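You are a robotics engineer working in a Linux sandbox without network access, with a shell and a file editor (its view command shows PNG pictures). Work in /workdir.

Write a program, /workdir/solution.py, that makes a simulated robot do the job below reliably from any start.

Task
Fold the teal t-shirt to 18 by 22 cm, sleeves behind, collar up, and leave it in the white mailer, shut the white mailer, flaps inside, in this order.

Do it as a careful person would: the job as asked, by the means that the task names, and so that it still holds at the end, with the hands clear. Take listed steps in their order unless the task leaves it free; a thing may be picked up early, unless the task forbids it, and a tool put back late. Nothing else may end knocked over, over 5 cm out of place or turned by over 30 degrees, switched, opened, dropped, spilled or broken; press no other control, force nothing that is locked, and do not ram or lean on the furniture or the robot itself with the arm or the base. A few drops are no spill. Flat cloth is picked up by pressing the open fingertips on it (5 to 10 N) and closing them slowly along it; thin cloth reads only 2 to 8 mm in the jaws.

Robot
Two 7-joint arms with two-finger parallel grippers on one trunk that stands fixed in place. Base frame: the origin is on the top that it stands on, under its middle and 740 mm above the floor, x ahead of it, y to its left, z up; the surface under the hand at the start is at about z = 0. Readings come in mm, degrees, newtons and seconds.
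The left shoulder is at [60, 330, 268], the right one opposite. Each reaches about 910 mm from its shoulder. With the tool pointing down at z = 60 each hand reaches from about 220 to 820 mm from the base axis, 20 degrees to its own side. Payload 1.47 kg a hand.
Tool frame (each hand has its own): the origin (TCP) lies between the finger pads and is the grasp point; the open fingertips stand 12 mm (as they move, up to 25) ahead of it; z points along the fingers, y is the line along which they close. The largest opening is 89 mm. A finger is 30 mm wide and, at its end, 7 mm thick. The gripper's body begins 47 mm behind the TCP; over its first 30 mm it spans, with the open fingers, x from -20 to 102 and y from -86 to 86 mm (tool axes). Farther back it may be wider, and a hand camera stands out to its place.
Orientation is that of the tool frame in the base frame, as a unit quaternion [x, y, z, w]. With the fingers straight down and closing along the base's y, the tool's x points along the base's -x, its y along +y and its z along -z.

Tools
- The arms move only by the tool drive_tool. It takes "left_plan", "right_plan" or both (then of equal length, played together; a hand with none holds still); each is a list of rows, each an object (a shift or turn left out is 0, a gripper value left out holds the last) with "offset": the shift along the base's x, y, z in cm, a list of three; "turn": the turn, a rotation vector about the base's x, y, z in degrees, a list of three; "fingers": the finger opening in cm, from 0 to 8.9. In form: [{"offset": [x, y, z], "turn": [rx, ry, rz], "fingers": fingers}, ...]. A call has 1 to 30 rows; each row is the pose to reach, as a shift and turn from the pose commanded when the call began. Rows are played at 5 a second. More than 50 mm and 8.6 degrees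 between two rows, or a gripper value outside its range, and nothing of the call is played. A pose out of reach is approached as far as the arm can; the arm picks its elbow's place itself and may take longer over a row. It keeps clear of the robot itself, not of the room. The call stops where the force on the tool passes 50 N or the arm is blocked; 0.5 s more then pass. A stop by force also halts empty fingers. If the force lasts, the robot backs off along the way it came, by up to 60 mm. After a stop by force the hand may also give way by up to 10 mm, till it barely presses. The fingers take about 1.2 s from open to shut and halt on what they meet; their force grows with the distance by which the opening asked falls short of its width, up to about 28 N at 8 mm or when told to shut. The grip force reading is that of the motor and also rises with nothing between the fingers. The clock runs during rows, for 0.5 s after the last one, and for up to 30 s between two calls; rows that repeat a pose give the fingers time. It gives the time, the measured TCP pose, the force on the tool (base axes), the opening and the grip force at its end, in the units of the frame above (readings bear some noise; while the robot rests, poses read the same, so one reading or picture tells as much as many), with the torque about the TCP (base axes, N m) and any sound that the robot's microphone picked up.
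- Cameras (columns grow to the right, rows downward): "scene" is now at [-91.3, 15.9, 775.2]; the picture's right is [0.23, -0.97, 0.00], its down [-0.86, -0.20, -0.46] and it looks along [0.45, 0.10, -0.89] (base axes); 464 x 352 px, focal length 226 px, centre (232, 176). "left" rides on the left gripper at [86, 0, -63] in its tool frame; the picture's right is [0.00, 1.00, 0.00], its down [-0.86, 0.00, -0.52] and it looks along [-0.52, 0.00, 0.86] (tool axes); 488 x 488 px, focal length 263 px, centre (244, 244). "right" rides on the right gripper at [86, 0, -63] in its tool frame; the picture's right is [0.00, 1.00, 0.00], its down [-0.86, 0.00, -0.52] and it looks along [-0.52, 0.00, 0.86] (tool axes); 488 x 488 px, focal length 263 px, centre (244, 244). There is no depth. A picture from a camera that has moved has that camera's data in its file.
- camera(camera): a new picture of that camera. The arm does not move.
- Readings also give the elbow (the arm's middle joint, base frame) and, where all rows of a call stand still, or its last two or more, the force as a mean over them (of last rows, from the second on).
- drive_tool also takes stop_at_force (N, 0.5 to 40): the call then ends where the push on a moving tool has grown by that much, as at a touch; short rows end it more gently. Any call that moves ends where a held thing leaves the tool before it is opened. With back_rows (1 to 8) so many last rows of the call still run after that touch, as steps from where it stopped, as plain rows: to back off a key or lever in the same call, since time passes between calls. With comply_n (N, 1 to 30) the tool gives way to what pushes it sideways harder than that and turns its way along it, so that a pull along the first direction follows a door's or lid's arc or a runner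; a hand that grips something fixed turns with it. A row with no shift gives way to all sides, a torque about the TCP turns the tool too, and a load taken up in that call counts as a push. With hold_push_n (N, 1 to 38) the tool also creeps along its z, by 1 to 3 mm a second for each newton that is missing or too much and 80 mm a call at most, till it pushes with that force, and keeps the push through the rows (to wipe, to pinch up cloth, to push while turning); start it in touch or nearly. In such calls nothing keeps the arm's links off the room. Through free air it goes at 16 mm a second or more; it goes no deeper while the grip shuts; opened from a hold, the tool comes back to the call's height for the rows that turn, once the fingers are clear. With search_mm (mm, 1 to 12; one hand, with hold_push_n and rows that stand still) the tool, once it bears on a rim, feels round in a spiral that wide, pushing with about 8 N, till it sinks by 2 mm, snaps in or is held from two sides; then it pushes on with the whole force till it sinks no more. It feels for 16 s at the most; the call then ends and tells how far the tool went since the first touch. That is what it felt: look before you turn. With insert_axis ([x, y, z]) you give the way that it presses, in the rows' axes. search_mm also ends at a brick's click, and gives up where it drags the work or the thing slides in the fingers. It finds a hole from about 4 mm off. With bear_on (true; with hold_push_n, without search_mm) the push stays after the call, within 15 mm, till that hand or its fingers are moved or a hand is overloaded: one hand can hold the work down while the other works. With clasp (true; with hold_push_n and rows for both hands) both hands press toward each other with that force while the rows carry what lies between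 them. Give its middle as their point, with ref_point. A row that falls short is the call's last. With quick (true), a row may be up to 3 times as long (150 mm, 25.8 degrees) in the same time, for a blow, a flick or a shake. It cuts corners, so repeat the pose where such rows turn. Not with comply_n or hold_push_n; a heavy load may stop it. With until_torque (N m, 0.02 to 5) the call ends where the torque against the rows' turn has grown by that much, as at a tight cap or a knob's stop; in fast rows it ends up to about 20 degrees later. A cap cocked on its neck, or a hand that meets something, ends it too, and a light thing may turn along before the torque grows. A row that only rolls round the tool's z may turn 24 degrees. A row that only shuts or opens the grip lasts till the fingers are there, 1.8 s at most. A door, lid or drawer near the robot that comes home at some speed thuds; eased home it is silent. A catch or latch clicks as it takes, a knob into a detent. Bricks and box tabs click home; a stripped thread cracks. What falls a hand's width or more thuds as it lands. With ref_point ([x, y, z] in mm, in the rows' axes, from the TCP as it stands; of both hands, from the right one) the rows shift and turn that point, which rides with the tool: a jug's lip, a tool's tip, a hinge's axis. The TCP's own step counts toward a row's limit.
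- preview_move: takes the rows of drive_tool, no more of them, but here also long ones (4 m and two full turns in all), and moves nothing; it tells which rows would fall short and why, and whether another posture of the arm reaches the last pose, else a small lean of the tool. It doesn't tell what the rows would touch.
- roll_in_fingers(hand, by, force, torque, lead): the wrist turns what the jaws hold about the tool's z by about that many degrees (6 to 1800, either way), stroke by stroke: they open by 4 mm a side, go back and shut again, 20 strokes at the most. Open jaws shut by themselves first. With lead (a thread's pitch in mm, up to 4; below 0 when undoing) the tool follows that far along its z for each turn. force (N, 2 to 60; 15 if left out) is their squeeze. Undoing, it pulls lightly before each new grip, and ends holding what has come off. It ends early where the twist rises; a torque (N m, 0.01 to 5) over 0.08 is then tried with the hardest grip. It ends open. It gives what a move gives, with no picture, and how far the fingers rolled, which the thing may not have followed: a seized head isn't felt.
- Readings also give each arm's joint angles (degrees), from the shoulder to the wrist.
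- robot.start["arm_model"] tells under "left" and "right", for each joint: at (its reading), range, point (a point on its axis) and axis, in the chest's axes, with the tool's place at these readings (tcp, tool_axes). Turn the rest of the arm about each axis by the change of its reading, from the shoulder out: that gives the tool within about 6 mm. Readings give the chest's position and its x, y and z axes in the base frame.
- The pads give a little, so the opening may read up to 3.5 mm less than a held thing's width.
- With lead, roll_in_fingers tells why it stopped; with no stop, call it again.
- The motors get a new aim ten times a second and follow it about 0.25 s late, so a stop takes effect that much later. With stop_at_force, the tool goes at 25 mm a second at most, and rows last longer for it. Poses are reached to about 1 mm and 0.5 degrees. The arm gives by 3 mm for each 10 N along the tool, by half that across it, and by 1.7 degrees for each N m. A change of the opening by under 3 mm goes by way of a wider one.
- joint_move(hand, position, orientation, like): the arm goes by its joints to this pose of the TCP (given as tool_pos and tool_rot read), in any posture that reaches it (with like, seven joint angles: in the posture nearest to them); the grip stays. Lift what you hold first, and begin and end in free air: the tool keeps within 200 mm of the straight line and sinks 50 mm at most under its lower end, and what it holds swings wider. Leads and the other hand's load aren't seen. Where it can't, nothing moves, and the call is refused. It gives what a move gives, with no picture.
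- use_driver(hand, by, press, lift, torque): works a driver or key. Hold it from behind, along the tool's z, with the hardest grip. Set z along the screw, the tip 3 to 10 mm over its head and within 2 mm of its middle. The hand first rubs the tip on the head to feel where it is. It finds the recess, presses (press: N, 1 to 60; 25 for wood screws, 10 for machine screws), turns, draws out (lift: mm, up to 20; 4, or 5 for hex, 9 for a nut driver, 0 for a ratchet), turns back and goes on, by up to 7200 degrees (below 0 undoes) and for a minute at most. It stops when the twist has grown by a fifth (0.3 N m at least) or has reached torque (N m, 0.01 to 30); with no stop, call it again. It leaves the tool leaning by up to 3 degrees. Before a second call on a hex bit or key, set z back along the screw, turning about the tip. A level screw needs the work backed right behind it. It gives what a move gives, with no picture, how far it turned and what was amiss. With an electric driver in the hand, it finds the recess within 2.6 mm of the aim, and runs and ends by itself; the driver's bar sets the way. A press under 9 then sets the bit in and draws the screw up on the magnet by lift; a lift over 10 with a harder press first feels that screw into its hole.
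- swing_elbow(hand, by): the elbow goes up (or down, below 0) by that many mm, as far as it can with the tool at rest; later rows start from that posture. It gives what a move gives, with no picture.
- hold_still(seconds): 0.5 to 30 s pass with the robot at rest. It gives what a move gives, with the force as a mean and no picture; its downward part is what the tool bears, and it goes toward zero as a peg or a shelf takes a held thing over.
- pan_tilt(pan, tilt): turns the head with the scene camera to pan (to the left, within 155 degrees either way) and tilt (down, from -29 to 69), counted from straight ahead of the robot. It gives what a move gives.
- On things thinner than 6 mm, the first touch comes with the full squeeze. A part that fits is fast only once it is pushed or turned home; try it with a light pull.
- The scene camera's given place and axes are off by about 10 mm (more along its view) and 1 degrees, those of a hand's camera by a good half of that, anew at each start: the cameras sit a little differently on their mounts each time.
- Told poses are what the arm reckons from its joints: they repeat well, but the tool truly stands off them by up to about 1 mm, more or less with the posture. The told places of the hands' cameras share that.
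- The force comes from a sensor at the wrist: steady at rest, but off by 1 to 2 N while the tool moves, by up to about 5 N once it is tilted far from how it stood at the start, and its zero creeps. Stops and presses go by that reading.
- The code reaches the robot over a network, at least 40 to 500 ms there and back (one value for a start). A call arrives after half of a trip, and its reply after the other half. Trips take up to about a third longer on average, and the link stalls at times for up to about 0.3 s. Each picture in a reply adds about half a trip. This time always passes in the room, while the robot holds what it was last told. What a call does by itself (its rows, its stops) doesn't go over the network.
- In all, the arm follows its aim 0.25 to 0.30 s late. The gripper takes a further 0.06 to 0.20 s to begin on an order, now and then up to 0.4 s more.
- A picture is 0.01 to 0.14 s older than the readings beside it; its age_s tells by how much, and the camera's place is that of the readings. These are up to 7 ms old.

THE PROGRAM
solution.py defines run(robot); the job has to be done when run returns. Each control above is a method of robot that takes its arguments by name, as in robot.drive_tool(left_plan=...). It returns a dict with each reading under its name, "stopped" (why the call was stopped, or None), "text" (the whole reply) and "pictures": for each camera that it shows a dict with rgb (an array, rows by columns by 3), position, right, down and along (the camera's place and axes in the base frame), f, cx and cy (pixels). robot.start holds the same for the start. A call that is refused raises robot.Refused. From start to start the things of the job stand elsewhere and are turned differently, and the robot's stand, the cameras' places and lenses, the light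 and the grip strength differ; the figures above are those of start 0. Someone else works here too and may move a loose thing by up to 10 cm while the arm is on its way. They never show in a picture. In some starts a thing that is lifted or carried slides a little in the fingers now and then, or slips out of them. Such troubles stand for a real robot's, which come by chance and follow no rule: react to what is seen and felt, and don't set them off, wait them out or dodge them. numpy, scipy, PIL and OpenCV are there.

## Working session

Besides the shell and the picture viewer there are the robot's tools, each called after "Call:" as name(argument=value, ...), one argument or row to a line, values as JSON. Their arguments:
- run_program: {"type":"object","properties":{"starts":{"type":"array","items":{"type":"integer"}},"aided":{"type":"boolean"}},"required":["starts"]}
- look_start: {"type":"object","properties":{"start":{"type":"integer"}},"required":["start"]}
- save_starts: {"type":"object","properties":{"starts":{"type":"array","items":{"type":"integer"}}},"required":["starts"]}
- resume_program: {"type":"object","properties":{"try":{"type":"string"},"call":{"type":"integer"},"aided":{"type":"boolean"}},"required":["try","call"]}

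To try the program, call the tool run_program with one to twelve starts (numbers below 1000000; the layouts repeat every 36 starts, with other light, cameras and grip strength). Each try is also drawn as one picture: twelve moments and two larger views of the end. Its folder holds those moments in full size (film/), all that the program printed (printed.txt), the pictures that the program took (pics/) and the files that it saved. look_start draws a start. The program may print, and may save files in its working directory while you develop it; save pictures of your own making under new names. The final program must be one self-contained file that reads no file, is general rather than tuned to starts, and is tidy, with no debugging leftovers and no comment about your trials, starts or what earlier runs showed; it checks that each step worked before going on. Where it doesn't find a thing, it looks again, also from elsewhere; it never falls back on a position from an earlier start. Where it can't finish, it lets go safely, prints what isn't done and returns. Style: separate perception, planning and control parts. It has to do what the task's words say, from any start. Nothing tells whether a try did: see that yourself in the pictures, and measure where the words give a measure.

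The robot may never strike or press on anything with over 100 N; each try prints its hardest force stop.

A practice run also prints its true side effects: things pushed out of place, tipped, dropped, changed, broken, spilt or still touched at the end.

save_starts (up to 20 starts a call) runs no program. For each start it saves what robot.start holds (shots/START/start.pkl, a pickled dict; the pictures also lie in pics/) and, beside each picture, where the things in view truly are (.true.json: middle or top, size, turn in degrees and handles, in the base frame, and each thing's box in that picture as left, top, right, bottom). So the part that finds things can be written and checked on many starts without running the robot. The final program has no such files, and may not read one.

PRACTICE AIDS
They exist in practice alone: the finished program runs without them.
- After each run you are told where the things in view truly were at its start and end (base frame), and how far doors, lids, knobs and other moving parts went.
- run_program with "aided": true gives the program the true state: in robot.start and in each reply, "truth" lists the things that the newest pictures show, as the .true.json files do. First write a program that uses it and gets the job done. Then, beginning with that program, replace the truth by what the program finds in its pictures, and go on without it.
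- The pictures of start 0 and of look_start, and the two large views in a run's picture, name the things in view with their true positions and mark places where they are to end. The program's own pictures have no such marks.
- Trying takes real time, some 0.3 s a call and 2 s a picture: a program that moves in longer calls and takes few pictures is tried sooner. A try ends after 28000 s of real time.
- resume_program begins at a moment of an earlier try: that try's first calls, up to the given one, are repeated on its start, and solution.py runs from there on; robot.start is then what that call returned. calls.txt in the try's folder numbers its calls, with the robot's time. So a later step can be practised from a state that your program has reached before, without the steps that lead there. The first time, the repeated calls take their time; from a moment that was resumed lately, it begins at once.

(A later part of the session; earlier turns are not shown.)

```bash
cd /workdir && ls && ls dev && cat dev/core.py && cat dev/dbg.py
```

```text
__pycache__
dev
pics
runs
shots
solution.py
start0
base.py
base2.py
c1.py
core.py
dbg.py
e1.py
e2.py
e3.py
e4.py
e5.py
e6.py
e7.py
e8.py
e9.py
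kin.py
lg.sh
mbase.py
ml.py
mock.py
mont.py
pm.py
util.py
import numpy as np
import cv2
from scipy import ndimage as ndi
from scipy.optimize import least_squares
from scipy.spatial.transform import Rotation as Rot

HANDS = ('left', 'right')
SHOULDER = {'left': np.array([60., 330., 268.]), 'right': np.array([60., -330., 268.])}
UP = np.array([0., 0., 1.])
TIP = 24.0


def unit(v):
    v = np.asarray(v, float)
    return v / max(np.linalg.norm(v), 1e-9)


def heading(v):
    return np.degrees(np.arctan2(v[1], v[0]))


def direction(angle):
    return np.array([np.cos(np.radians(angle)), np.sin(np.radians(angle))])


def spin(axis, angle):
    return Rot.from_rotvec(unit(axis) * np.radians(angle))


def frame(z, x):
    z = unit(z)
    x = unit(x - z * (np.asarray(x, float) @ z))
    return Rot.from_matrix(np.c_[x, np.cross(z, x), z])


def down(camera):
    """Fingers straight down, the hand camera standing out toward the given heading."""
    return frame(-UP, np.r_[direction(camera), 0])


def posture(hand, pos, rot):
    """Shoulder-to-wrist distance and the elbow's x for a tool pose (arm in one upright plane)."""
    z = rot.apply(UP)
    back = np.asarray(pos, float) - 247 * z - SHOULDER[hand]
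    out = unit(np.r_[back[:2], 0])
    wrist = back - 76 * unit(np.cross(z, np.cross(UP, out)))
    d = np.linalg.norm(wrist)
    rise = np.arctan2(wrist[2], wrist @ out) + np.arccos(np.clip((297 ** 2 + d * d - 351 ** 2) / (2 * 297 * d), -1, 1))
    return d, SHOULDER[hand][0] + 297 * np.cos(rise) * out[0]


def reaching(hand, pos, camera, about_jaws=False):
    """The most upright tool orientation with which the arm reaches pos at ease."""
    base = down(camera)
    axis = base.apply([0, 1, 0]) if about_jaws else np.cross(np.asarray(pos, float) - SHOULDER[hand], UP)
    best = None
    for lean in sorted(np.arange(-85, 86, 2.5), key=abs):
        rot = spin(axis, lean) * base
        d, elbow = posture(hand, pos, rot)
        miss = max(d - 600, 0) + max(170 - d, 0) + max(-40 - elbow, 0)
        if miss == 0:
            return rot
        if best is None or miss < best[0]:
            best = miss, rot
    return best[1]


class Arms:
    def __init__(self, robot):
        self.robot = robot
        self.last = robot.start
        self.pos, self.rot = {}, {}
        self.sync()

    def sync(self, hands=HANDS):
        for h in hands:
            self.pos[h] = np.array(self.last[h + '_tool_pos'], float)
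            self.rot[h] = Rot.from_quat(self.last[h + '_tool_rot'])

    def move(self, left=None, right=None, step=45, quick=False, tag='', **options):
        """Each hand gets a list of waypoints (position, orientation, opening, rows); None keeps a value."""
        routes = {h: r for h, r in (('left', left), ('right', right)) if r is not None}
        turn = 8.3
        if quick:
            step, turn = 90, 17
            options['quick'] = True
        now = {h: (self.pos[h], self.rot[h]) for h in routes}
        rows = {h: [] for h in routes}
        for i in range(max(map(len, routes.values()))):
            n, legs = 1, {}
            for h, route in routes.items():
                pos, rot, opening, least = (tuple(route[i] if i < len(route) else ()) + (None,) * 4)[:4]
                pos = now[h][0] if pos is None else np.array(pos, float)
                rot = now[h][1] if rot is None else rot
                legs[h] = pos, rot, opening, (rot * now[h][1].inv()).as_rotvec()
                n = max(n, least or 1, int(np.ceil(np.linalg.norm(pos - now[h][0]) / step - 1e-6)),
                        int(np.ceil(np.degrees(np.linalg.norm(legs[h][3])) / turn)))
            for h, (pos, rot, opening, vec) in legs.items():
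                p0, r0 = now[h]
                rows[h] += [(p0 + (pos - p0) * k / n, Rot.from_rotvec(vec * k / n) * r0, opening) for k in range(1, n + 1)]
                now[h] = pos, rot
        total = len(next(iter(rows.values())))
        for a in range(0, total, 30):
            plans = {h + '_plan': [self._row(h, *r) for r in rows[h][a:a + 30]] for h in rows}
            self.last = self.robot.drive_tool(**plans, **options)
            brief(self.last, tag)
            if self.last['stopped']:
                self.sync(rows)
                return False
            for h in rows:
                self.pos[h], self.rot[h] = rows[h][a:a + 30][-1][:2]
        return True

    def _row(self, hand, pos, rot, opening):
        row = {'offset': ((pos - self.pos[hand]) / 10).tolist(),
               'turn': (rot * self.rot[hand].inv()).as_rotvec(degrees=True).tolist()}
        if opening is not None:
            row['fingers'] = opening / 10
        return row

    def joint_move(self, hand, pos, rot, like):
        self.last = self.robot.joint_move(hand=hand, position=[float(v) for v in pos], orientation=rot.as_quat().tolist(), like=like)
        brief(self.last, 'joint')
        self.sync([hand])

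    def opening(self, hand):
        return self.last[hand + '_opening']

    def look(self, camera, tag=''):
        r = self.robot.camera(camera=camera)
        keep(r, camera, tag, self)
        return r['pictures'][camera]


def project(pic, points):
    d = np.asarray(points, float) - pic['position']
    z = np.maximum(d @ pic['along'], 1.0)
    return np.stack([pic['cx'] + pic['f'] * (d @ pic['right']) / z, pic['cy'] + pic['f'] * (d @ pic['down']) / z], -1)


def teal(rgb):
    f = cv2.GaussianBlur(rgb.astype(np.float32), (0, 0), 0.8) + 3
    r, g, b = f[..., 0], f[..., 1], f[..., 2]
    return ((g - r) / (g + r) > 0.17) & (b / g > 0.7) & (b / g < 1.3)


def largest(mask):
    labels, n = ndi.label(mask)
    if n == 0:
        return mask
    return labels == 1 + np.argmax(ndi.sum(mask, labels, range(1, n + 1)))


CELL = 2.0
ORIGIN = np.array([-40., -520.])
GRID = np.stack(np.meshgrid(np.arange(310), np.arange(420), indexing='ij'), -1) * CELL + ORIGIN


def resample(pic, points, image):
    uv = project(pic, points).astype(np.float32) - 0.5
    return cv2.remap(image, uv[..., 0], uv[..., 1], cv2.INTER_LINEAR)


def shirt_map(pic, z=4):
    pts = np.dstack([GRID, np.full(GRID.shape[:2], float(z))])
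    return ndi.binary_fill_holes(largest(resample(pic, pts, teal(pic['rgb']).astype(np.float32)) > 0.5))


import time, pickle
T0 = time.time(); REC = []; LOG = open('log.txt', 'w'); NP = [0]; TRUTH = {}
def log(*a):
    print(*a, file=LOG, flush=True)
def i3(v): return ','.join('%.0f' % x for x in v)
def brief(r, tag=''):
    log('%s t%.0f %s' % (tag, r['time_s'], (r['stopped'] or '')[:80]), *['%s %s F%s o%.1f' % (h[0].upper(), i3(r[h + '_tool_pos']), i3(r[h + '_force']), r[h + '_opening']) for h in HANDS], 'real%.0f' % (time.time() - T0))
    REC.append({k: v for k, v in r.items() if k not in ('pictures', 'truth')}); pickle.dump(REC, open('rec.pkl', 'wb'))
    for l in r['text'].split('\n'):
        if 'reach' in l or 'leant' in l: log('   !!', l[:200])
def keep(r, cam, tag, arms):
    NP[0] += 1
    for t in r.get('truth') or []: TRUTH[t['name']] = t
    s = [t for t in r.get('truth') or [] if 'shirt' in t['name']]
    m = {t['name'].replace('white mailer', '').strip(): t for t in r.get('truth') or [] if 'mailer' in t['name']}
    log('PIC', NP[0], cam, tag, *(['|'.join(i3(c) for c in s[0]['own_corners']), 'neck', i3(s[0]['neck']), 'open', s[0]['lies_open'], 'top', s[0]['top_z']] if s else []),
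        *['%s %.0f' % (k, m[k]['now']) for k in ('lid', 'tuck flap', 'left lid wing', 'right lid wing') if k in m and abs(m[k]['now']) > 1], *(['box', i3(m['']['centre']), m['']['yaw']] if '' in m else []))
    pickle.dump({'pic': r['pictures'][cam], 'truth': r.get('truth'), 'read': {k: v for k, v in arms.last.items() if k not in ('pictures', 'truth')}}, open('p%02d_%s_%s.pkl' % (NP[0], cam, tag), 'wb'))
def which(robot):
    f = robot.start['pictures']['scene']['f']
    return {226.2: 0, 194.1: 1, 238.8: 2, 217.0: 3, 186.9: 4, 191.2: 5, 178.8: 6, 196.9: 7, 200.3: 8, 176.9: 9, 230.5: 10, 203.9: 11}.get(round(f, 1), -1)
```

```bash
cd /workdir && cat dev/c1.py && cat dev/mock.py && cat dev/pm.py
```

```text
OUT = {'left': 90, 'right': -90}
SIDE = {'left': 1, 'right': -1}
OTHER = {'left': 'right', 'right': 'left'}
def at(h, pos, cam=None, o=None, n=None):
    return pos, reaching(h, pos, OUT[h] if cam is None else cam), o, n
def pinch(A, spots, o=44):
    routes = {}
    for h, (p, cam) in spots.items():
        R = reaching(h, [p[0], p[1], 25], cam, about_jaws=True); z = R.apply(UP); x = R.apply([1, 0, 0])
        lift = 15 * abs(x[2])
        g = np.r_[p, 0] - 23 * z + [0, 0, lift + 0.5]
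        routes[h] = [(g + [0, 0, 70], R, o), (g + [0, 0, 22], None, o, 2), (g + [0, 0, 5], None, o, 1), (g, None, o, 2)]
    A.move(tag='down', **routes)
    A.move(tag='shut', **{h: [(None, None, 0)] for h in spots})
def far_tip(mask, root, inset=18):
    P = GRID[mask]
    e = P[np.argmax(np.linalg.norm(P - root, axis=1))]
    u = unit(e - P[np.linalg.norm(P - e, axis=1) < 45].mean(0))
    log('tip', i3(e), u.round(2))
    return e - inset * u, u
def cam_for(h, u, p):
    az = heading(np.asarray(p) - SHOULDER[h][:2])
    want = OUT[h] + np.clip((heading(u) - OUT[h] + 180) % 360 - 180, -45, 45)
    return az + np.clip(want - az, -160, 160)
def hang_and_trail(A, h):
    s = SIDE[h]; o = OTHER[h]; p = A.pos[h]
    top = np.array([350., -110 - s * 190, 545]) if h == 'left' else np.array([350., 90, 545])
    wait = [400., 260, 430] if o == 'left' else [330., -560, 330]
    A.move(tag='hang', **{h: [at(h, [max(p[0], 300), p[1], 200]), at(h, [350, (p[1] + top[1]) / 2, 420]), at(h, top)], o: [at(o, wait, o=44)]})
    A.look('scene', 'hang')
    e = [350., -400, 130] if h == 'right' else [370., 130, 150]
    e2 = [350., -480, 130] if h == 'right' else [400., 230, 150]
    view = [370., 30, 260] if o == 'left' else [370., -250, 260]
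    A.move(tag='trail', step=40, **{h: [at(h, top + [0, s * 15, -40]), at(h, (top + e) / 2 - [0, 0, 20]), at(h, e), at(h, e2)], o: [(), (), (), at(o, np.array(view) + [0, -s * 60, 40])]})
    pic = A.look(o, 'trail')
    p, u = far_tip(shirt_map(pic), A.pos[h][:2])
    pinch(A, {o: (p, cam_for(o, u, p))})
def stretch(A):
    A.move(tag='both', left=[at('left', [350, 90, 250]), at('left', [340, 80, 430])], right=[at('right', [350, -310, 250]), at('right', [340, -310, 430])])
    A.move(tag='stretch', left=[([340, 150, 430],)], right=[([340, -380, 430],)], stop_at_force=2.5)
    return A.look('scene', 'stretch')
def drop_depth(pic, A):
    yl, yr, z = A.pos['left'][1], A.pos['right'][1], A.pos['left'][2]
    ys, zs = np.meshgrid(np.linspace(yr, yl, 100), np.arange(z, 0, -4.))
    m = resample(pic, np.dstack([np.full(ys.shape, 340.), ys, zs]), ndi.binary_fill_holes(largest(teal(pic['rgb']))).astype(np.float32)) > 0.5
    if not m.any(): return 0.2, 0.7
    rows = np.flatnonzero(m.any(1)); low = m[max(rows[-1] - 15, 0):rows[-1] + 1].any(0)
    log('hang', z - zs[rows[-1], 0], 'width', low.sum(), 'mid', np.flatnonzero(low).mean())
    return low.sum() / 100, np.flatnonzero(low).mean() / 100
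def run(robot):
    k = which(robot)
    A = Arms(robot)
    A.joint_move('right', [330, -100, 300], down(0), [40, -10, 0, 90, 0, 90, 40])
    A.joint_move('left', [400, 260, 430], down(90), [12, -15, 0, 95, 0, 100, 102])
    robot.pan_tilt(pan=-12, tilt=50)
    m = shirt_map(A.look('right', 'heap'), 15)
    P = GRID[m]; c = P.mean(0)
    ok = m & (GRID[..., 0] > (200 if k in (0, 5) else 105))
    p, u = far_tip(ok, c, 22)
    if k in (2, 4):
        p, u = np.array(TRUTH['teal t-shirt']['own_corners'][3][:2]) + [2, -8], direction(90)
        pinch(A, {'right': (p, 60)})
        A.move(tag='out', right=[([190, -20, 120], down(0))])
    else:
        pinch(A, {'right': (p, heading(u))})
    hang_and_trail(A, 'right')
    if k in (0, 5):
        A.move(tag='drop', right=[([350, -400, 70],), (None, None, 44), ([350, -450, 200],)])
        hang_and_trail(A, 'left')
    pic = stretch(A)
    w, mid = drop_depth(pic, A)
    if w < 0.35:
        free = 'left' if mid > 0.5 else 'right'; span = A.pos['left'][1] - A.pos['right'][1] - 15
        yl, yr = 110, 110 - span
        A.move(tag='side', step=40, left=[at('left', [250, yl, 400]), at('left', [540, yl, 90])], right=[at('right', [250, yr, 400]), at('right', [540, yr, 90])])
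        y = yr + mid * span
        A.move(tag='letgo', **{free: [([480, A.pos[free][1] - SIDE[free] * 30, 60],), (None, None, 44), at(free, [330, y + SIDE[free] * 60, 280])]})
        pic = A.look(free, 'side')
        p, u = far_tip(shirt_map(pic), np.array([900, y]))
        pinch(A, {free: (p, cam_for(free, u, p))})
        pic = stretch(A); drop_depth(pic, A)
    span = A.pos['left'][1] - A.pos['right'][1] - 6
    yl, yr = 110, 110 - span
    way = [(520, 430), (525, 300), (340, 55), (240, 36)]
    A.move(tag='lay', step=36, left=[at('left', [x, yl, z], 60) for x, z in way], right=[at('right', [x, yr, z], -60) for x, z in way])
    A.look('scene', 'laid')
    A.move(tag='letgo', left=[(None, None, 44), ([300, yl - 20, 200],), at('left', [400, 260, 430])], right=[(None, None, 44), ([270, yr, 150],), at('right', [400, -120, 400], 0, 89)])
    A.look('right', 'top'); A.look('scene', 'top')
"""dry run of solution.py against a fake robot: checks row limits and reach; pictures are those of the start"""
import sys, pickle, os, numpy as np, importlib.util
from scipy.spatial.transform import Rotation as Rot
sys.path.insert(0, '/workdir/dev')
from kin import Kin
class Refused(Exception): pass
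class Mock:
    Refused = Refused
    def __init__(s, k):
        s.start = pickle.load(open('/workdir/shots/%d/start.pkl' % k, 'rb')); s.r = {k: v for k, v in s.start.items() if k != 'pictures'}
        s.K = {h: Kin(s.start, h) for h in ('left', 'right')}; s.q = {h: np.array(s.start[h + '_joint angles']) for h in s.K}; s.r['text'] = ''; s.r['stopped'] = None
        import json, glob
        s.truth = sum([(lambda d: d if isinstance(d, list) else d['things'])(json.load(open(f))) for f in glob.glob('/workdir/shots/%d/pics/*.true.json' % k)], [])
    def setpose(s, h, p, R, what):
        l = s.q[h].copy(); l[2] = 0; q, e = s.K[h].ik(p, R, l, w=(.05, .05, 3, .05, .05, .05, .05)); s.q[h] = q
        el = s.K[h].fk(q)[2][3]
        if e > 3 or el[0] < -75 or abs(q[2]) > 35: s.bad.append('%s %s %s err%.0f elbow%s q%s' % (what, h, p.round(), e, el.round(), q.round()))
        s.r[h + '_tool_pos'] = list(p); s.r[h + '_tool_rot'] = list(R.as_quat())
    def drive_tool(s, quick=False, **kw):
        s.bad = []; n = 0
        for h in s.K:
            plan = kw.get(h + '_plan')
            if not plan: continue
            p0 = np.array(s.r[h + '_tool_pos']); R0 = Rot.from_quat(s.r[h + '_tool_rot']); pp, RR = p0, R0; n = len(plan)
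            for i, row in enumerate(plan):
                p = p0 + np.array(row['offset']) * 10; R = Rot.from_rotvec(row['turn'], degrees=True) * R0
                assert np.linalg.norm(p - pp) <= (150 if quick else 50) and np.degrees((R * RR.inv()).magnitude()) <= (25.8 if quick else 8.6)
                pp, RR = p, R
                if i % 2 or i == n - 1: s.setpose(h, p, R, 't%.0f' % s.r['time_s'])
                if 'fingers' in row: s.r[h + '_opening'] = max(row['fingers'] * 10, 4)
        for b in s.bad[:1] + s.bad[1:][-1:]: print(b)
        s.r['time_s'] += n * 0.2 + 0.7
        return dict(s.r)
    def joint_move(s, hand, position, orientation, like):
        s.bad = []; s.q[hand] = np.array(like, float); s.setpose(hand, np.array(position), Rot.from_quat(orientation), 'jm'); s.r['time_s'] += 3.5
        print('jm', hand, s.q[hand].round(), s.bad); return dict(s.r)
    def pan_tilt(s, **k): return dict(s.r)
    def hold_still(s, seconds): s.r['time_s'] += seconds; return dict(s.r)
    def camera(s, camera): return {'pictures': {camera: s.start['pictures']['scene']}, 'truth': s.truth}
def load(path='/workdir/solution.py'):
    os.makedirs('/tmp/mock', exist_ok=True); os.chdir('/tmp/mock')
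    spec = importlib.util.spec_from_file_location('sol', path); m = importlib.util.module_from_spec(spec); spec.loader.exec_module(m); return m
if __name__ == '__main__':
    m = load(); r = Mock(int(sys.argv[1])); m.run(r); print('time', r.r['time_s'])
"""montage of the pickled pictures: pm.py out cols scale files..."""
import sys, pickle
from PIL import Image, ImageDraw
out=sys.argv[1]; cols=int(sys.argv[2]); sc=float(sys.argv[3]); fs=sys.argv[4:]
ims=[Image.fromarray(pickle.load(open(f,'rb'))['pic']['rgb']) for f in fs]
w=int(max(i.width for i in ims)*sc); h=int(max(i.height for i in ims)*sc)
W=Image.new('RGB',(w*cols,h*((len(ims)+cols-1)//cols)))
for k,(i,f) in enumerate(zip(ims,fs)):
    i=i.resize((int(i.width*sc),int(i.height*sc)),Image.LANCZOS)
    ImageDraw.Draw(i).text((3,3),'/'.join(f.split('/')[-2:])[:-4],fill=(255,0,0))
    W.paste(i,((k%cols)*w,(k//cols)*h))
W.save(out)
```

Call:
run_program(
  starts=[0,2,4,5],
  aided=true,
)

```text
start 0: the program ran to its end; ended at 71 s after 27 calls; force stops 0; side effects: none; picture: runs/013_start0/film.png
truly, at the start (base frame, mm): white mailer inside top [284.0, 312.0, 3.0], turned 81.0 degrees; teal t-shirt middle [178.0, -54.0, 26.0], its own corners (two of the hem, then the upper outer ends) [[160.0, -46.0, 1.0], [194.0, -105.0, 1.0], [216.0, -141.0, 5.0], [112.0, 19.0, 1.0]], the middle of its top edge [178.0, -169.0, 1.0], 24% lying open; white mailer middle [288.0, 311.0, 2.0], turned 81.0 degrees; white mailer right lid wing middle [201.0, 482.0, 180.0], turned to -0.0 degrees (shut 90.0, open 0.0); white mailer tuck flap middle [176.0, 330.0, 310.0], turned to 0.0 degrees (shut 90.0, open 0.0); white mailer left lid wing middle [150.0, 178.0, 180.0], turned to -0.0 degrees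 (shut 90.0, open 0.0); white mailer left wall top middle [265.0, 173.0, 60.0], turned to 89.6 degrees (shut 90.0, open 0.0); white mailer right wall top middle [311.0, 449.0, 60.0], turned to 89.6 degrees (shut 90.0, open 0.0); white mailer left outer wall middle [265.0, 169.0, 31.0], turned to 89.5 degrees (shut 90.0, open 0.0); white mailer right outer wall middle [311.0, 453.0, 31.0], turned to 89.5 degrees (shut 90.0, open 0.0); white mailer right inner wall middle [310.0, 446.0, 31.0], turned to 89.7 degrees (shut 90.0, open 0.0); white mailer lid middle [176.0, 330.0, 172.0], turned to -0.0 degrees (shut 90.0, open 0.0); white mailer front wall middle [400.0, 292.0, 30.0], turned to 90.0 degrees (shut 90.0, open 0.0); pencil tin middle [345.0, 710.0, 8.0], turned 86.0 degrees; cable box middle [265.0, 710.0, 9.0], turned 90.0 degrees; card pack middle [180.0, 710.0, 9.0], turned 93.0 degrees
truly, at the end (base frame, mm): white mailer inside top [284.0, 312.0, 3.0], turned 80.0 degrees; teal t-shirt middle [301.0, -56.0, 7.0], its own corners (two of the hem, then the upper outer ends) [[273.0, 148.0, 2.0], [349.0, 21.0, 13.0], [237.0, -298.0, 13.0], [492.0, 52.0, 11.0]], the middle of its top edge [404.0, -195.0, 2.0], 60% lying open; white mailer middle [288.0, 311.0, 2.0], turned 80.0 degrees; white mailer tuck flap middle [169.0, 331.0, 310.0], turned to -0.0 degrees (shut 90.0, open 0.0); white mailer lid middle [173.0, 330.0, 172.0], turned to -1.6 degrees (shut 90.0, open 0.0); white mailer left lid wing middle [146.0, 178.0, 180.0], turned to -1.0 degrees (shut 90.0, open 0.0); white mailer right lid wing middle [198.0, 482.0, 180.0], turned to -0.0 degrees (shut 90.0, open 0.0); white mailer front wall middle [401.0, 292.0, 30.0], turned to 89.9 degrees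 (shut 90.0, open 0.0); white mailer left wall top middle [265.0, 173.0, 60.0], turned to 89.6 degrees (shut 90.0, open 0.0); white mailer right wall top middle [311.0, 449.0, 60.0], turned to 89.6 degrees (shut 90.0, open 0.0); white mailer left inner wall middle [266.0, 176.0, 31.0], turned to 89.7 degrees (shut 90.0, open 0.0); white mailer left outer wall middle [264.0, 169.0, 31.0], turned to 89.5 degrees (shut 90.0, open 0.0); white mailer right inner wall middle [311.0, 445.0, 31.0], turned to 89.7 degrees (shut 90.0, open 0.0)
truly, parts that move: white mailer right lid wing turns from 90 (shut) to 0 (open) degrees: -0 at the start, -0 to -0 on the way, -0 at the end; white mailer tuck flap turns from 90 (shut) to 0 (open) degrees: 0 at the start, 0 to 0 on the way, -0 at the end; white mailer left lid wing turns from 90 (shut) to 0 (open) degrees: -0 at the start, -1 to -0 on the way, -1 at the end; white mailer left wall top turns from 90 (shut) to 0 (open) degrees: 89.6 at the start, 89.6 to 89.6 on the way, 89.6 at the end; white mailer right wall top turns from 90 (shut) to 0 (open) degrees: 89.6 at the start, 89.6 to 89.6 on the way, 89.6 at the end; white mailer left outer wall turns from 90 (shut) to 0 (open) degrees: 89.5 at the start, 89.5 to 89.5 on the way, 89.5 at the end; white mailer right outer wall turns from 90 (shut) to 0 (open) degrees: 89.5 at the start, 89.5 to 89.5 on the way, 89.5 at the end; white mailer right inner wall turns from 90 (shut) to 0 (open) degrees: 89.7 at the start, 89.7 to 89.7 on the way, 89.7 at the end

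start 2: the program ran to its end; ended at 51 s after 21 calls; force stops 0; side effects: none; picture: runs/013_start2/film.png
truly, at the start (base frame, mm): white mailer inside top [352.0, 318.0, 3.0], turned 85.0 degrees; teal t-shirt middle [178.0, -54.0, 26.0], its own corners (two of the hem, then the upper outer ends) [[160.0, -46.0, 1.0], [194.0, -105.0, 1.0], [216.0, -141.0, 5.0], [112.0, 19.0, 1.0]], the middle of its top edge [178.0, -169.0, 1.0], 24% lying open; white mailer middle [356.0, 318.0, 2.0], turned 85.0 degrees; white mailer right lid wing middle [257.0, 482.0, 180.0], turned to -0.0 degrees (shut 90.0, open 0.0); white mailer tuck flap middle [242.0, 329.0, 310.0], turned to 0.0 degrees (shut 90.0, open 0.0); white mailer lid middle [242.0, 329.0, 172.0], turned to -0.0 degrees (shut 90.0, open 0.0); white mailer right wall top middle [369.0, 458.0, 60.0], turned to 89.6 degrees (shut 90.0, open 0.0); white mailer right outer wall middle [369.0, 461.0, 31.0], turned to 89.5 degrees (shut 90.0, open 0.0); pencil tin middle [345.0, 710.0, 8.0], turned 86.0 degrees; white mailer back wall middle [242.0, 329.0, 31.0], turned to 90.0 degrees (shut 90.0, open 0.0); cable box middle [265.0, 710.0, 9.0], turned 90.0 degrees; white mailer front wall middle [470.0, 307.0, 30.0], turned to 90.0 degrees (shut 90.0, open 0.0); white mailer left lid wing middle [228.0, 175.0, 180.0], turned to -0.0 degrees (shut 90.0, open 0.0); card pack middle [180.0, 710.0, 9.0], turned 93.0 degrees
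truly, at the end (base frame, mm): white mailer inside top [344.0, 314.0, 3.0], turned 82.0 degrees; teal t-shirt middle [250.0, -103.0, 12.0], its own corners (two of the hem, then the upper outer ends) [[375.0, -130.0, 2.0], [235.0, 100.0, 2.0], [230.0, 122.0, 10.0], [246.0, -313.0, 7.0]], the middle of its top edge [266.0, -101.0, 15.0], 35% lying open; white mailer middle [348.0, 314.0, 2.0], turned 82.0 degrees; white mailer tuck flap middle [219.0, 333.0, 309.0], turned to -0.0 degrees (shut 90.0, open 0.0); white mailer lid middle [227.0, 332.0, 172.0], turned to -1.2 degrees (shut 90.0, open 0.0); white mailer left lid wing middle [204.0, 179.0, 180.0], turned to -1.2 degrees (shut 90.0, open 0.0); white mailer right lid wing middle [249.0, 484.0, 180.0], turned to -0.0 degrees (shut 90.0, open 0.0); white mailer left wall top middle [328.0, 175.0, 60.0], turned to 89.6 degrees (shut 90.0, open 0.0); white mailer front wall middle [461.0, 297.0, 30.0], turned to 90.0 degrees (shut 90.0, open 0.0); white mailer left inner wall middle [328.0, 179.0, 31.0], turned to 89.7 degrees (shut 90.0, open 0.0); white mailer left outer wall middle [327.0, 172.0, 31.0], turned to 89.5 degrees (shut 90.0, open 0.0); white mailer right wall top middle [369.0, 453.0, 60.0], turned to 89.6 degrees (shut 90.0, open 0.0); white mailer back wall middle [234.0, 331.0, 31.0], turned to 87.9 degrees (shut 90.0, open 0.0); white mailer right inner wall middle [368.0, 449.0, 31.0], turned to 89.7 degrees (shut 90.0, open 0.0)
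truly, parts that move: white mailer right lid wing turns from 90 (shut) to 0 (open) degrees: -0 at the start, -0 to -0 on the way, -0 at the end; white mailer tuck flap turns from 90 (shut) to 0 (open) degrees: 0 at the start, 0 to 0 on the way, -0 at the end; white mailer lid turns from 90 (shut) to 0 (open) degrees: -0 at the start, -3.5 to -0 on the way, -1.2 at the end; white mailer right wall top turns from 90 (shut) to 0 (open) degrees: 89.6 at the start, 89.6 to 89.6 on the way, 89.6 at the end; white mailer right outer wall turns from 90 (shut) to 0 (open) degrees: 89.5 at the start, 89.5 to 89.5 on the way, 89.5 at the end; white mailer back wall turns from 90 (shut) to 0 (open) degrees: 90 at the start, 87.9 to 90 on the way, 87.9 at the end; white mailer front wall turns from 90 (shut) to 0 (open) degrees: 90 at the start, 90 to 90 on the way, 90 at the end; white mailer left lid wing turns from 90 (shut) to 0 (open) degrees: -0 at the start, -1.2 to -0 on the way, -1.2 at the end

start 4: the program ran to its end; ended at 50 s after 21 calls; force stops 0; side effects: none; picture: runs/013_start4/film.png
truly, at the start (base frame, mm): white mailer inside top [341.0, 452.0, 3.0], turned 82.0 degrees; teal t-shirt middle [178.0, -54.0, 26.0], its own corners (two of the hem, then the upper outer ends) [[160.0, -46.0, 1.0], [194.0, -105.0, 1.0], [216.0, -141.0, 5.0], [112.0, 19.0, 1.0]], the middle of its top edge [178.0, -169.0, 1.0], 24% lying open; white mailer middle [345.0, 451.0, 2.0], turned 82.0 degrees; white mailer tuck flap middle [232.0, 467.0, 310.0], turned to 0.0 degrees (shut 90.0, open 0.0); white mailer lid middle [232.0, 467.0, 172.0], turned to -0.0 degrees (shut 90.0, open 0.0); white mailer right lid wing middle [254.0, 619.0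, 180.0], turned to -0.0 degrees (shut 90.0, open 0.0); white mailer left lid wing middle [211.0, 314.0, 180.0], turned to -0.0 degrees (shut 90.0, open 0.0); white mailer right wall top middle [365.0, 590.0, 60.0], turned to 89.6 degrees (shut 90.0, open 0.0); white mailer front wall middle [458.0, 435.0, 30.0], turned to 90.0 degrees (shut 90.0, open 0.0); white mailer left wall top middle [325.0, 312.0, 60.0], turned to 89.6 degrees (shut 90.0, open 0.0); white mailer right inner wall middle [364.0, 586.0, 31.0], turned to 89.7 degrees (shut 90.0, open 0.0); white mailer right outer wall middle [365.0, 593.0, 31.0], turned to 89.5 degrees (shut 90.0, open 0.0); white mailer back wall middle [232.0, 467.0, 31.0], turned to 90.0 degrees (shut 90.0, open 0.0); white mailer left inner wall middle [326.0, 316.0, 31.0], turned to 89.7 degrees (shut 90.0, open 0.0); white mailer left outer wall middle [325.0, 309.0, 31.0], turned to 89.5 degrees (shut 90.0, open 0.0); pencil tin middle [345.0, 710.0, 8.0], turned 86.0 degrees
truly, at the end (base frame, mm): teal t-shirt middle [251.0, -105.0, 12.0], its own corners (two of the hem, then the upper outer ends) [[386.0, -134.0, 2.0], [236.0, 116.0, 2.0], [227.0, 117.0, 11.0], [240.0, -312.0, 6.0]], the middle of its top edge [278.0, -106.0, 21.0], 35% lying open; white mailer middle [345.0, 451.0, 2.0], turned 82.0 degrees; white mailer tuck flap middle [232.0, 467.0, 310.0], turned to 0.0 degrees (shut 90.0, open 0.0); white mailer left lid wing middle [211.0, 314.0, 180.0], turned to -0.0 degrees (shut 90.0, open 0.0); white mailer lid middle [232.0, 467.0, 172.0], turned to -0.0 degrees (shut 90.0, open 0.0); white mailer left wall top middle [325.0, 312.0, 60.0], turned to 89.6 degrees (shut 90.0, open 0.0); white mailer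 left outer wall middle [325.0, 309.0, 31.0], turned to 89.5 degrees (shut 90.0, open 0.0); white mailer front wall middle [458.0, 435.0, 30.0], turned to 90.0 degrees (shut 90.0, open 0.0)
truly, parts that move: white mailer tuck flap turns from 90 (shut) to 0 (open) degrees: 0 at the start, 0 to 0 on the way, 0 at the end; white mailer lid turns from 90 (shut) to 0 (open) degrees: -0 at the start, -0 to -0 on the way, -0 at the end; white mailer right lid wing turns from 90 (shut) to 0 (open) degrees: -0 at the start, -0 to -0 on the way, -0 at the end; white mailer left lid wing turns from 90 (shut) to 0 (open) degrees: -0 at the start, -0 to -0 on the way, -0 at the end; white mailer right wall top turns from 90 (shut) to 0 (open) degrees: 89.6 at the start, 89.6 to 89.6 on the way, 89.6 at the end; white mailer front wall turns from 90 (shut) to 0 (open) degrees: 90 at the start, 90 to 90 on the way, 90 at the end; white mailer left wall top turns from 90 (shut) to 0 (open) degrees: 89.6 at the start, 89.6 to 89.6 on the way, 89.6 at the end; white mailer right inner wall turns from 90 (shut) to 0 (open) degrees: 89.7 at the start, 89.7 to 89.7 on the way, 89.7 at the end

start 5: the program ran to its end; ended at 63 s after 27 calls; force stops 0; side effects: none; picture: runs/013_start5/film.png
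truly, at the start (base frame, mm): white mailer inside top [316.0, 330.0, 3.0], turned 90.0 degrees; teal t-shirt middle [178.0, -104.0, 26.0], its own corners (two of the hem, then the upper outer ends) [[160.0, -96.0, 1.0], [194.0, -155.0, 1.0], [216.0, -191.0, 5.0], [112.0, -31.0, 1.0]], the middle of its top edge [178.0, -219.0, 1.0], 24% lying open; white mailer middle [320.0, 330.0, 2.0], turned 90.0 degrees; white mailer tuck flap middle [206.0, 330.0, 310.0], turned to 0.0 degrees (shut 90.0, open 0.0); white mailer right lid wing middle [206.0, 484.0, 180.0], turned to -0.0 degrees (shut 90.0, open 0.0); white mailer lid middle [206.0, 330.0, 172.0], turned to -0.0 degrees (shut 90.0, open 0.0); white mailer left lid wing middle [206.0, 176.0, 180.0], turned to -0.0 degrees (shut 90.0, open 0.0); white mailer right wall top middle [320.0, 470.0, 60.0], turned to 89.6 degrees (shut 90.0, open 0.0); white mailer right inner wall middle [320.0, 466.0, 31.0], turned to 89.7 degrees (shut 90.0, open 0.0); white mailer right outer wall middle [320.0, 474.0, 31.0], turned to 89.5 degrees (shut 90.0, open 0.0); white mailer front wall middle [434.0, 330.0, 30.0], turned to 90.0 degrees (shut 90.0, open 0.0); white mailer left wall top middle [320.0, 190.0, 60.0], turned to 89.6 degrees (shut 90.0, open 0.0); white mailer left outer wall middle [320.0, 186.0, 31.0], turned to 89.5 degrees (shut 90.0, open 0.0); white mailer left inner wall middle [320.0, 194.0, 31.0], turned to 89.7 degrees (shut 90.0, open 0.0); white mailer back wall middle [206.0, 330.0, 31.0], turned to 90.0 degrees (shut 90.0, open 0.0); white mailer left back ear middle [259.0, 190.0, 29.0], turned to 89.8 degrees (shut 90.0, open 0.0)
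truly, at the end (base frame, mm): teal t-shirt middle [286.0, -139.0, 7.0], its own corners (two of the hem, then the upper outer ends) [[240.0, 132.0, 9.0], [427.0, -2.0, 7.0], [398.0, -301.0, 9.0], [409.0, -144.0, 1.0]], the middle of its top edge [241.0, -327.0, 2.0], 57% lying open; white mailer middle [320.0, 332.0, 2.0], turned 90.0 degrees; white mailer tuck flap middle [180.0, 332.0, 309.0], turned to 0.0 degrees (shut 90.0, open 0.0); white mailer left lid wing middle [190.0, 178.0, 179.0], turned to -1.4 degrees (shut 90.0, open 0.0); white mailer lid middle [192.0, 332.0, 171.0], turned to -0.5 degrees (shut 90.0, open 0.0); white mailer left wall top middle [319.0, 191.0, 60.0], turned to 89.6 degrees (shut 90.0, open 0.0); white mailer right lid wing middle [192.0, 486.0, 179.0], turned to -0.0 degrees (shut 90.0, open 0.0); white mailer front wall middle [434.0, 331.0, 30.0], turned to 90.0 degrees (shut 90.0, open 0.0); white mailer left inner wall middle [319.0, 195.0, 31.0], turned to 89.7 degrees (shut 90.0, open 0.0); white mailer left outer wall middle [319.0, 188.0, 31.0], turned to 89.5 degrees (shut 90.0, open 0.0); white mailer right wall top middle [321.0, 472.0, 60.0], turned to 89.6 degrees (shut 90.0, open 0.0)
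truly, parts that move: white mailer tuck flap turns from 90 (shut) to 0 (open) degrees: 0 at the start, 0 to 0 on the way, 0 at the end; white mailer right lid wing turns from 90 (shut) to 0 (open) degrees: -0 at the start, -0 to -0 on the way, -0 at the end; white mailer lid turns from 90 (shut) to 0 (open) degrees: -0 at the start, -3.6 to -0 on the way, -0.5 at the end; white mailer left lid wing turns from 90 (shut) to 0 (open) degrees: -0 at the start, -1.6 to -0 on the way, -1.4 at the end; white mailer right wall top turns from 90 (shut) to 0 (open) degrees: 89.6 at the start, 89.6 to 89.6 on the way, 89.6 at the end; white mailer right inner wall turns from 90 (shut) to 0 (open) degrees: 89.7 at the start, 89.7 to 89.7 on the way, 89.7 at the end; white mailer right outer wall turns from 90 (shut) to 0 (open) degrees: 89.5 at the start, 89.5 to 89.5 on the way, 89.5 at the end; white mailer front wall turns from 90 (shut) to 0 (open) degrees: 90 at the start, 90 to 90 on the way, 90 at the end
```

```bash
cd /workdir && for s in 0 2 4 5; do echo == $s; grep -v '^down\|^shut' runs/013_start$s/log.txt | cut -c1-190; done; ls runs/013_start0 runs/013_start2
```

```text
== 0
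joint t4  L 370,547,344 F-0,0,0 o88.8 R 330,-100,300 F0,-0,-0 o88.8 real3
joint t6  L 400,259,430 F0,0,0 o88.8 R 330,-100,300 F-0,-0,0 o88.8 real4
PIC 1 right heap 160,-46,1|194,-105,1|216,-141,5|112,19,1 neck 178,-169,1 open 0.24 top 73.0 box 288,311,2 81.0
tip 222,-194 [ 0.35 -0.94]
hang t18  L 400,261,430 F0,-0,0 o43.7 R 350,90,545 F0,0,-1 o3.9 real82
PIC 2 scene hang 315,114,166|368,105,209|383,90,396|329,88,298 neck 368,104,522 open 0.11 top 568.0 box 288,311,2 81.0
trail t25  L 370,90,300 F0,0,0 o43.7 R 349,-480,129 F0,-0,-0 o3.9 real147
PIC 3 left trail 315,-156,1|374,-172,2|373,-365,1|329,-280,1 neck 357,-477,83 open 0.26 top 147.0 box 288,311,2 81.0
tip 286,-138 [-0.58  0.81]
drop t35  L 297,-156,32 F-2,1,13 o3.9 R 349,-450,200 F-0,-0,-0 o44.0 real268
hang t39  L 350,-299,544 F0,-1,-1 o3.9 R 330,-560,330 F-0,0,0 o44.0 real307
PIC 4 scene hang 325,-311,488|395,-290,426|457,-409,214|319,-289,275 neck 285,-398,205 open 0.13 top 557.0 box 288,311,2 81.0
trail t46  L 400,230,150 F0,-0,-0 o3.9 R 370,-311,300 F0,-0,0 o44.0 real373
PIC 5 right trail 364,254,84|386,188,3|466,-123,9|349,82,1 neck 293,-83,2 open 0.35 top 147.0 box 288,311,2 81.0
tip 464,-112 [ 0.6 -0.8]
both t56  L 340,81,430 F-0,-1,-0 o3.9 R 340,-310,430 F0,1,-0 o3.9 real492
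stretch t58 stopped in row 1 (left hand): the force on the tool changed by as much as was as L 340,91,431 F0,-3,-1 o3.9 R 340,-320,430 F0,2,-0 o3.9 real506
PIC 6 scene stretch 307,118,366|370,7,296|335,-347,415|330,27,132 neck 327,-217,212 open 0.16 top 427.0 box 288,311,2 81.0
hang 332.0 width 56 mid 64.5
lay t64  L 244,106,39 F0,-1,1 o3.9 R 240,-294,36 F0,2,-0 o3.9 real562
   !! the left wrist leant on something, up to 19 N
PIC 7 scene laid 275,145,2|346,22,16|248,-320,19|492,52,11 neck 404,-195,2 open 0.58 top 35.0 lid -1 box 288,311,2 81.0
letgo t69  L 400,260,430 F-0,0,-0 o44.0 R 400,-121,400 F0,-0,0 o88.8 real588
   !! the left wrist leant on something, up to 21 N
PIC 8 right top 273,148,2|349,21,13|237,-298,13|492,52,11 neck 404,-195,2 open 0.6 top 36.0 lid -2 box 288,311,2 80.0
PIC 9 scene top 273,148,2|349,21,13|237,-298,13|492,52,11 neck 404,-195,2 open 0.6 top 36.0 lid -2 box 288,311,2 80.0
== 2
joint t5  L 356,531,344 F0,0,0 o88.7 R 330,-100,300 F-0,-0,0 o88.7 real3
joint t7  L 400,260,430 F-0,0,-0 o88.7 R 330,-100,300 F0,-0,0 o88.7 real5
PIC 1 right heap 160,-46,1|194,-105,1|216,-141,5|112,19,1 neck 178,-169,1 open 0.24 top 73.0 box 356,318,2 85.0
tip 220,-192 [ 0.53 -0.85]
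out t18  L 400,260,430 F-0,0,-0 o88.7 R 191,-20,120 F-0,-0,-0 o6.8 real107
hang t22  L 400,260,430 F-0,0,-0 o43.9 R 351,90,544 F1,-0,-1 o6.5 real172
PIC 2 scene hang 414,47,268|349,99,110|313,123,124|356,83,514 neck 364,171,344 open 0.12 top 542.0 box 356,318,2 85.0
trail t28  L 369,90,300 F-0,-0,-0 o43.9 R 350,-480,130 F0,0,-0 o6.5 real242
PIC 3 left trail 342,-355,1|325,-124,2|307,-110,2|351,-495,101 neck 360,-306,10 open 0.35 top 124.0 box 356,318,2 85.0
tip 312,-108 [-0.19  0.98]
both t37  L 340,80,429 F0,-0,-1 o4.3 R 339,-310,431 F0,0,-0 o6.5 real361
stretch t39 stopped in row 1 (left hand): the force on the tool changed by as much as was as L 339,95,430 F0,-2,-1 o4.3 R 340,-325,430 F0,2,-0 o6.5 real384
PIC 4 scene stretch 318,-141,241|328,91,393|338,114,409|338,-340,401 neck 365,-116,378 open 0.19 top 427.0 box 356,318,2 85.0
hang 224.0 width 38 mid 38.5
lay t45  L 242,110,36 F0,-2,0 o4.3 R 240,-304,37 F0,2,1 o6.5 real463
   !! the left wrist leant on something, up to 16 N
PIC 5 scene laid 376,-132,2|239,108,1|251,127,16|241,-318,7 neck 264,-101,21 open 0.34 top 41.0 lid -4 box 353,318,26 85.0
letgo t50  L 401,260,430 F0,0,-0 o43.2 R 400,-120,400 F0,0,-0 o88.4 real495
PIC 6 right top 375,-130,2|235,100,2|230,122,10|246,-313,7 neck 266,-101,15 open 0.35 top 43.0 lid -1 left lid wing -1 box 348,314,2 82.0
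PIC 7 scene top 375,-130,2|235,100,2|230,122,10|246,-313,7 neck 266,-101,15 open 0.35 top 43.0 lid -1 left lid wing -1 box 348,314,2 82.0
== 4
joint t4  L 386,458,344 F0,-0,0 o88.8 R 330,-100,300 F-0,0,0 o88.8 real3
joint t6  L 401,260,431 F0,0,0 o88.8 R 330,-100,300 F-0,0,0 o88.8 real4
PIC 1 right heap 160,-46,1|194,-105,1|216,-141,5|112,19,1 neck 178,-169,1 open 0.24 top 73.0 box 345,451,2 82.0
tip 222,-186 [ 0.51 -0.86]
out t16  L 400,260,430 F-0,0,0 o88.8 R 190,-20,121 F0,0,-0 o7.1 real98
hang t22  L 400,260,430 F-0,-0,0 o43.9 R 350,90,545 F0,1,-1 o7.1 real163
PIC 2 scene hang 426,74,269|341,105,109|327,127,123|355,86,517 neck 347,175,342 open 0.12 top 542.0 box 345,451,2 82.0
trail t27  L 369,90,299 F0,-0,0 o43.9 R 350,-480,130 F0,0,-0 o7.1 real231
PIC 3 left trail 347,-350,3|305,-107,1|311,-112,13|350,-491,103 neck 360,-302,10 open 0.35 top 123.0 box 345,451,2 82.0
tip 308,-112 [-0.38  0.92]
both t37  L 339,80,429 F0,-0,-1 o3.9 R 340,-309,430 F-0,0,-0 o6.9 real368
stretch t39 stopped in row 1 (left hand): the force on the tool changed by as much as was as L 339,96,429 F0,-2,-0 o3.9 R 340,-326,430 F0,2,-0 o6.9 real402
PIC 4 scene stretch 322,-140,236|330,116,406|338,114,416|337,-338,403 neck 360,-117,360 open 0.17 top 426.0 box 345,451,2 82.0
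hang 216.0 width 40 mid 45.5
lay t45  L 241,110,37 F0,-2,1 o3.9 R 240,-306,37 F0,2,0 o6.9 real489
PIC 5 scene laid 387,-133,2|246,132,10|249,126,24|239,-317,9 neck 274,-103,22 open 0.34 top 42.0 box 345,451,2 82.0
letgo t50  L 400,261,430 F0,-0,0 o43.9 R 400,-120,400 F-0,-0,-0 o88.8 real521
PIC 6 right top 386,-134,2|236,116,2|227,117,11|240,-312,6 neck 278,-106,21 open 0.35 top 44.0 box 345,451,2 82.0
PIC 7 scene top 386,-134,2|236,116,2|227,117,11|240,-312,6 neck 278,-106,21 open 0.35 top 44.0 box 345,451,2 82.0
== 5
joint t4  L 372,400,334 F-0,-0,-0 o88.9 R 330,-100,300 F0,0,0 o88.9 real3
joint t6  L 400,260,430 F0,-0,-1 o88.9 R 330,-100,300 F0,-0,0 o88.9 real4
PIC 1 right heap 160,-96,1|194,-155,1|216,-191,5|112,-31,1 neck 178,-219,1 open 0.24 top 73.0 box 320,330,2 90.0
tip 220,-234 [ 0.24 -0.97]
hang t18  L 399,260,430 F0,-0,0 o44.5 R 350,91,546 F-2,-1,0 o4.6 real80
PIC 2 scene hang 296,117,176|345,146,218|413,137,416|351,93,293 neck 364,97,490 open 0.11 top 567.0 box 320,330,2 90.0
trail t23  L 370,90,300 F-0,-1,0 o44.5 R 350,-481,130 F-0,-0,0 o4.6 real140
PIC 3 left trail 270,-124,11|362,-161,5|385,-404,1|340,-300,5 neck 346,-485,70 open 0.3 top 148.0 box 320,330,2 90.0
tip 292,-126 [-0.64  0.77]
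drop t33  L 304,-142,29 F1,-0,9 o4.9 R 349,-450,200 F0,0,-0 o44.5 real251
hang t36  L 350,-300,544 F-1,-4,-1 o4.6 R 330,-560,330 F-0,-0,0 o44.5 real286
PIC 4 scene hang 355,-305,506|394,-356,336|343,-299,136|348,-268,229 neck 317,-407,174 open 0.13 top 557.0 box 320,330,2 90.0
trail t42  L 400,230,149 F0,-1,-0 o4.6 R 369,-310,300 F0,-0,0 o44.5 real333
PIC 5 right trail 397,253,113|430,105,7|366,-68,1|340,22,1 neck 324,-146,2 open 0.32 top 140.0 box 320,330,2 90.0
tip 370,-184 [-0.19 -0.98]
both t50  L 340,81,430 F0,-1,-0 o4.6 R 339,-310,430 F-0,0,-0 o4.2 real418
stretch t53 stopped in row 2 (left hand): the force on the tool changed by as much as was as L 339,113,429 F0,-2,-0 o4.6 R 340,-343,430 F0,1,0 o4.2 real436
PIC 6 scene stretch 341,133,391|355,2,206|382,-294,239|322,-148,195 neck 330,-327,376 open 0.15 top 426.0 box 320,330,2 90.0
hang 268.0 width 53 mid 48.37735849056604
lay t58  L 241,110,37 F0,-1,1 o4.6 R 240,-341,36 F1,1,0 o4.2 real482
   !! the left wrist leant on something, up to 32 N
PIC 7 scene laid 255,127,2|428,-2,7|398,-301,9|409,-144,1 neck 242,-328,2 open 0.53 top 35.0 lid -4 left lid wing -2 box 320,332,12 90.0
letgo t63  L 401,260,431 F0,0,0 o44.5 R 400,-120,400 F0,-0,0 o88.9 real503
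PIC 8 right top 240,132,9|427,-2,7|398,-301,9|409,-144,1 neck 241,-327,2 open 0.57 top 28.0 left lid wing -1 box 320,332,2 90.0
PIC 9 scene top 240,132,9|427,-2,7|398,-301,9|409,-144,1 neck 241,-327,2 open 0.57 top 28.0 left lid wing -1 box 320,332,2 90.0
runs/013_start0:
calls.txt
film
film.png
log.txt
p01_right_heap.pkl
p02_scene_hang.pkl
p03_left_trail.pkl
p04_scene_hang.pkl
p05_right_trail.pkl
p06_scene_stretch.pkl
p07_scene_laid.pkl
p08_right_top.pkl
p09_scene_top.pkl
pics
printed.txt
rec.pkl
solution.py

runs/013_start2:
calls.txt
film
film.png
log.txt
p01_right_heap.pkl
p02_scene_hang.pkl
p03_left_trail.pkl
p04_scene_stretch.pkl
p05_scene_laid.pkl
p06_right_top.pkl
p07_scene_top.pkl
pics
printed.txt
rec.pkl
solution.py
```

```bash
cd /workdir && python3 dev/pm.py pics/m.png 4 0.8 runs/013_start2/p*.pkl && python3 dev/pm.py pics/m2.png 4 0.8 runs/013_start0/p*.pkl
```

```text
(no output)
```

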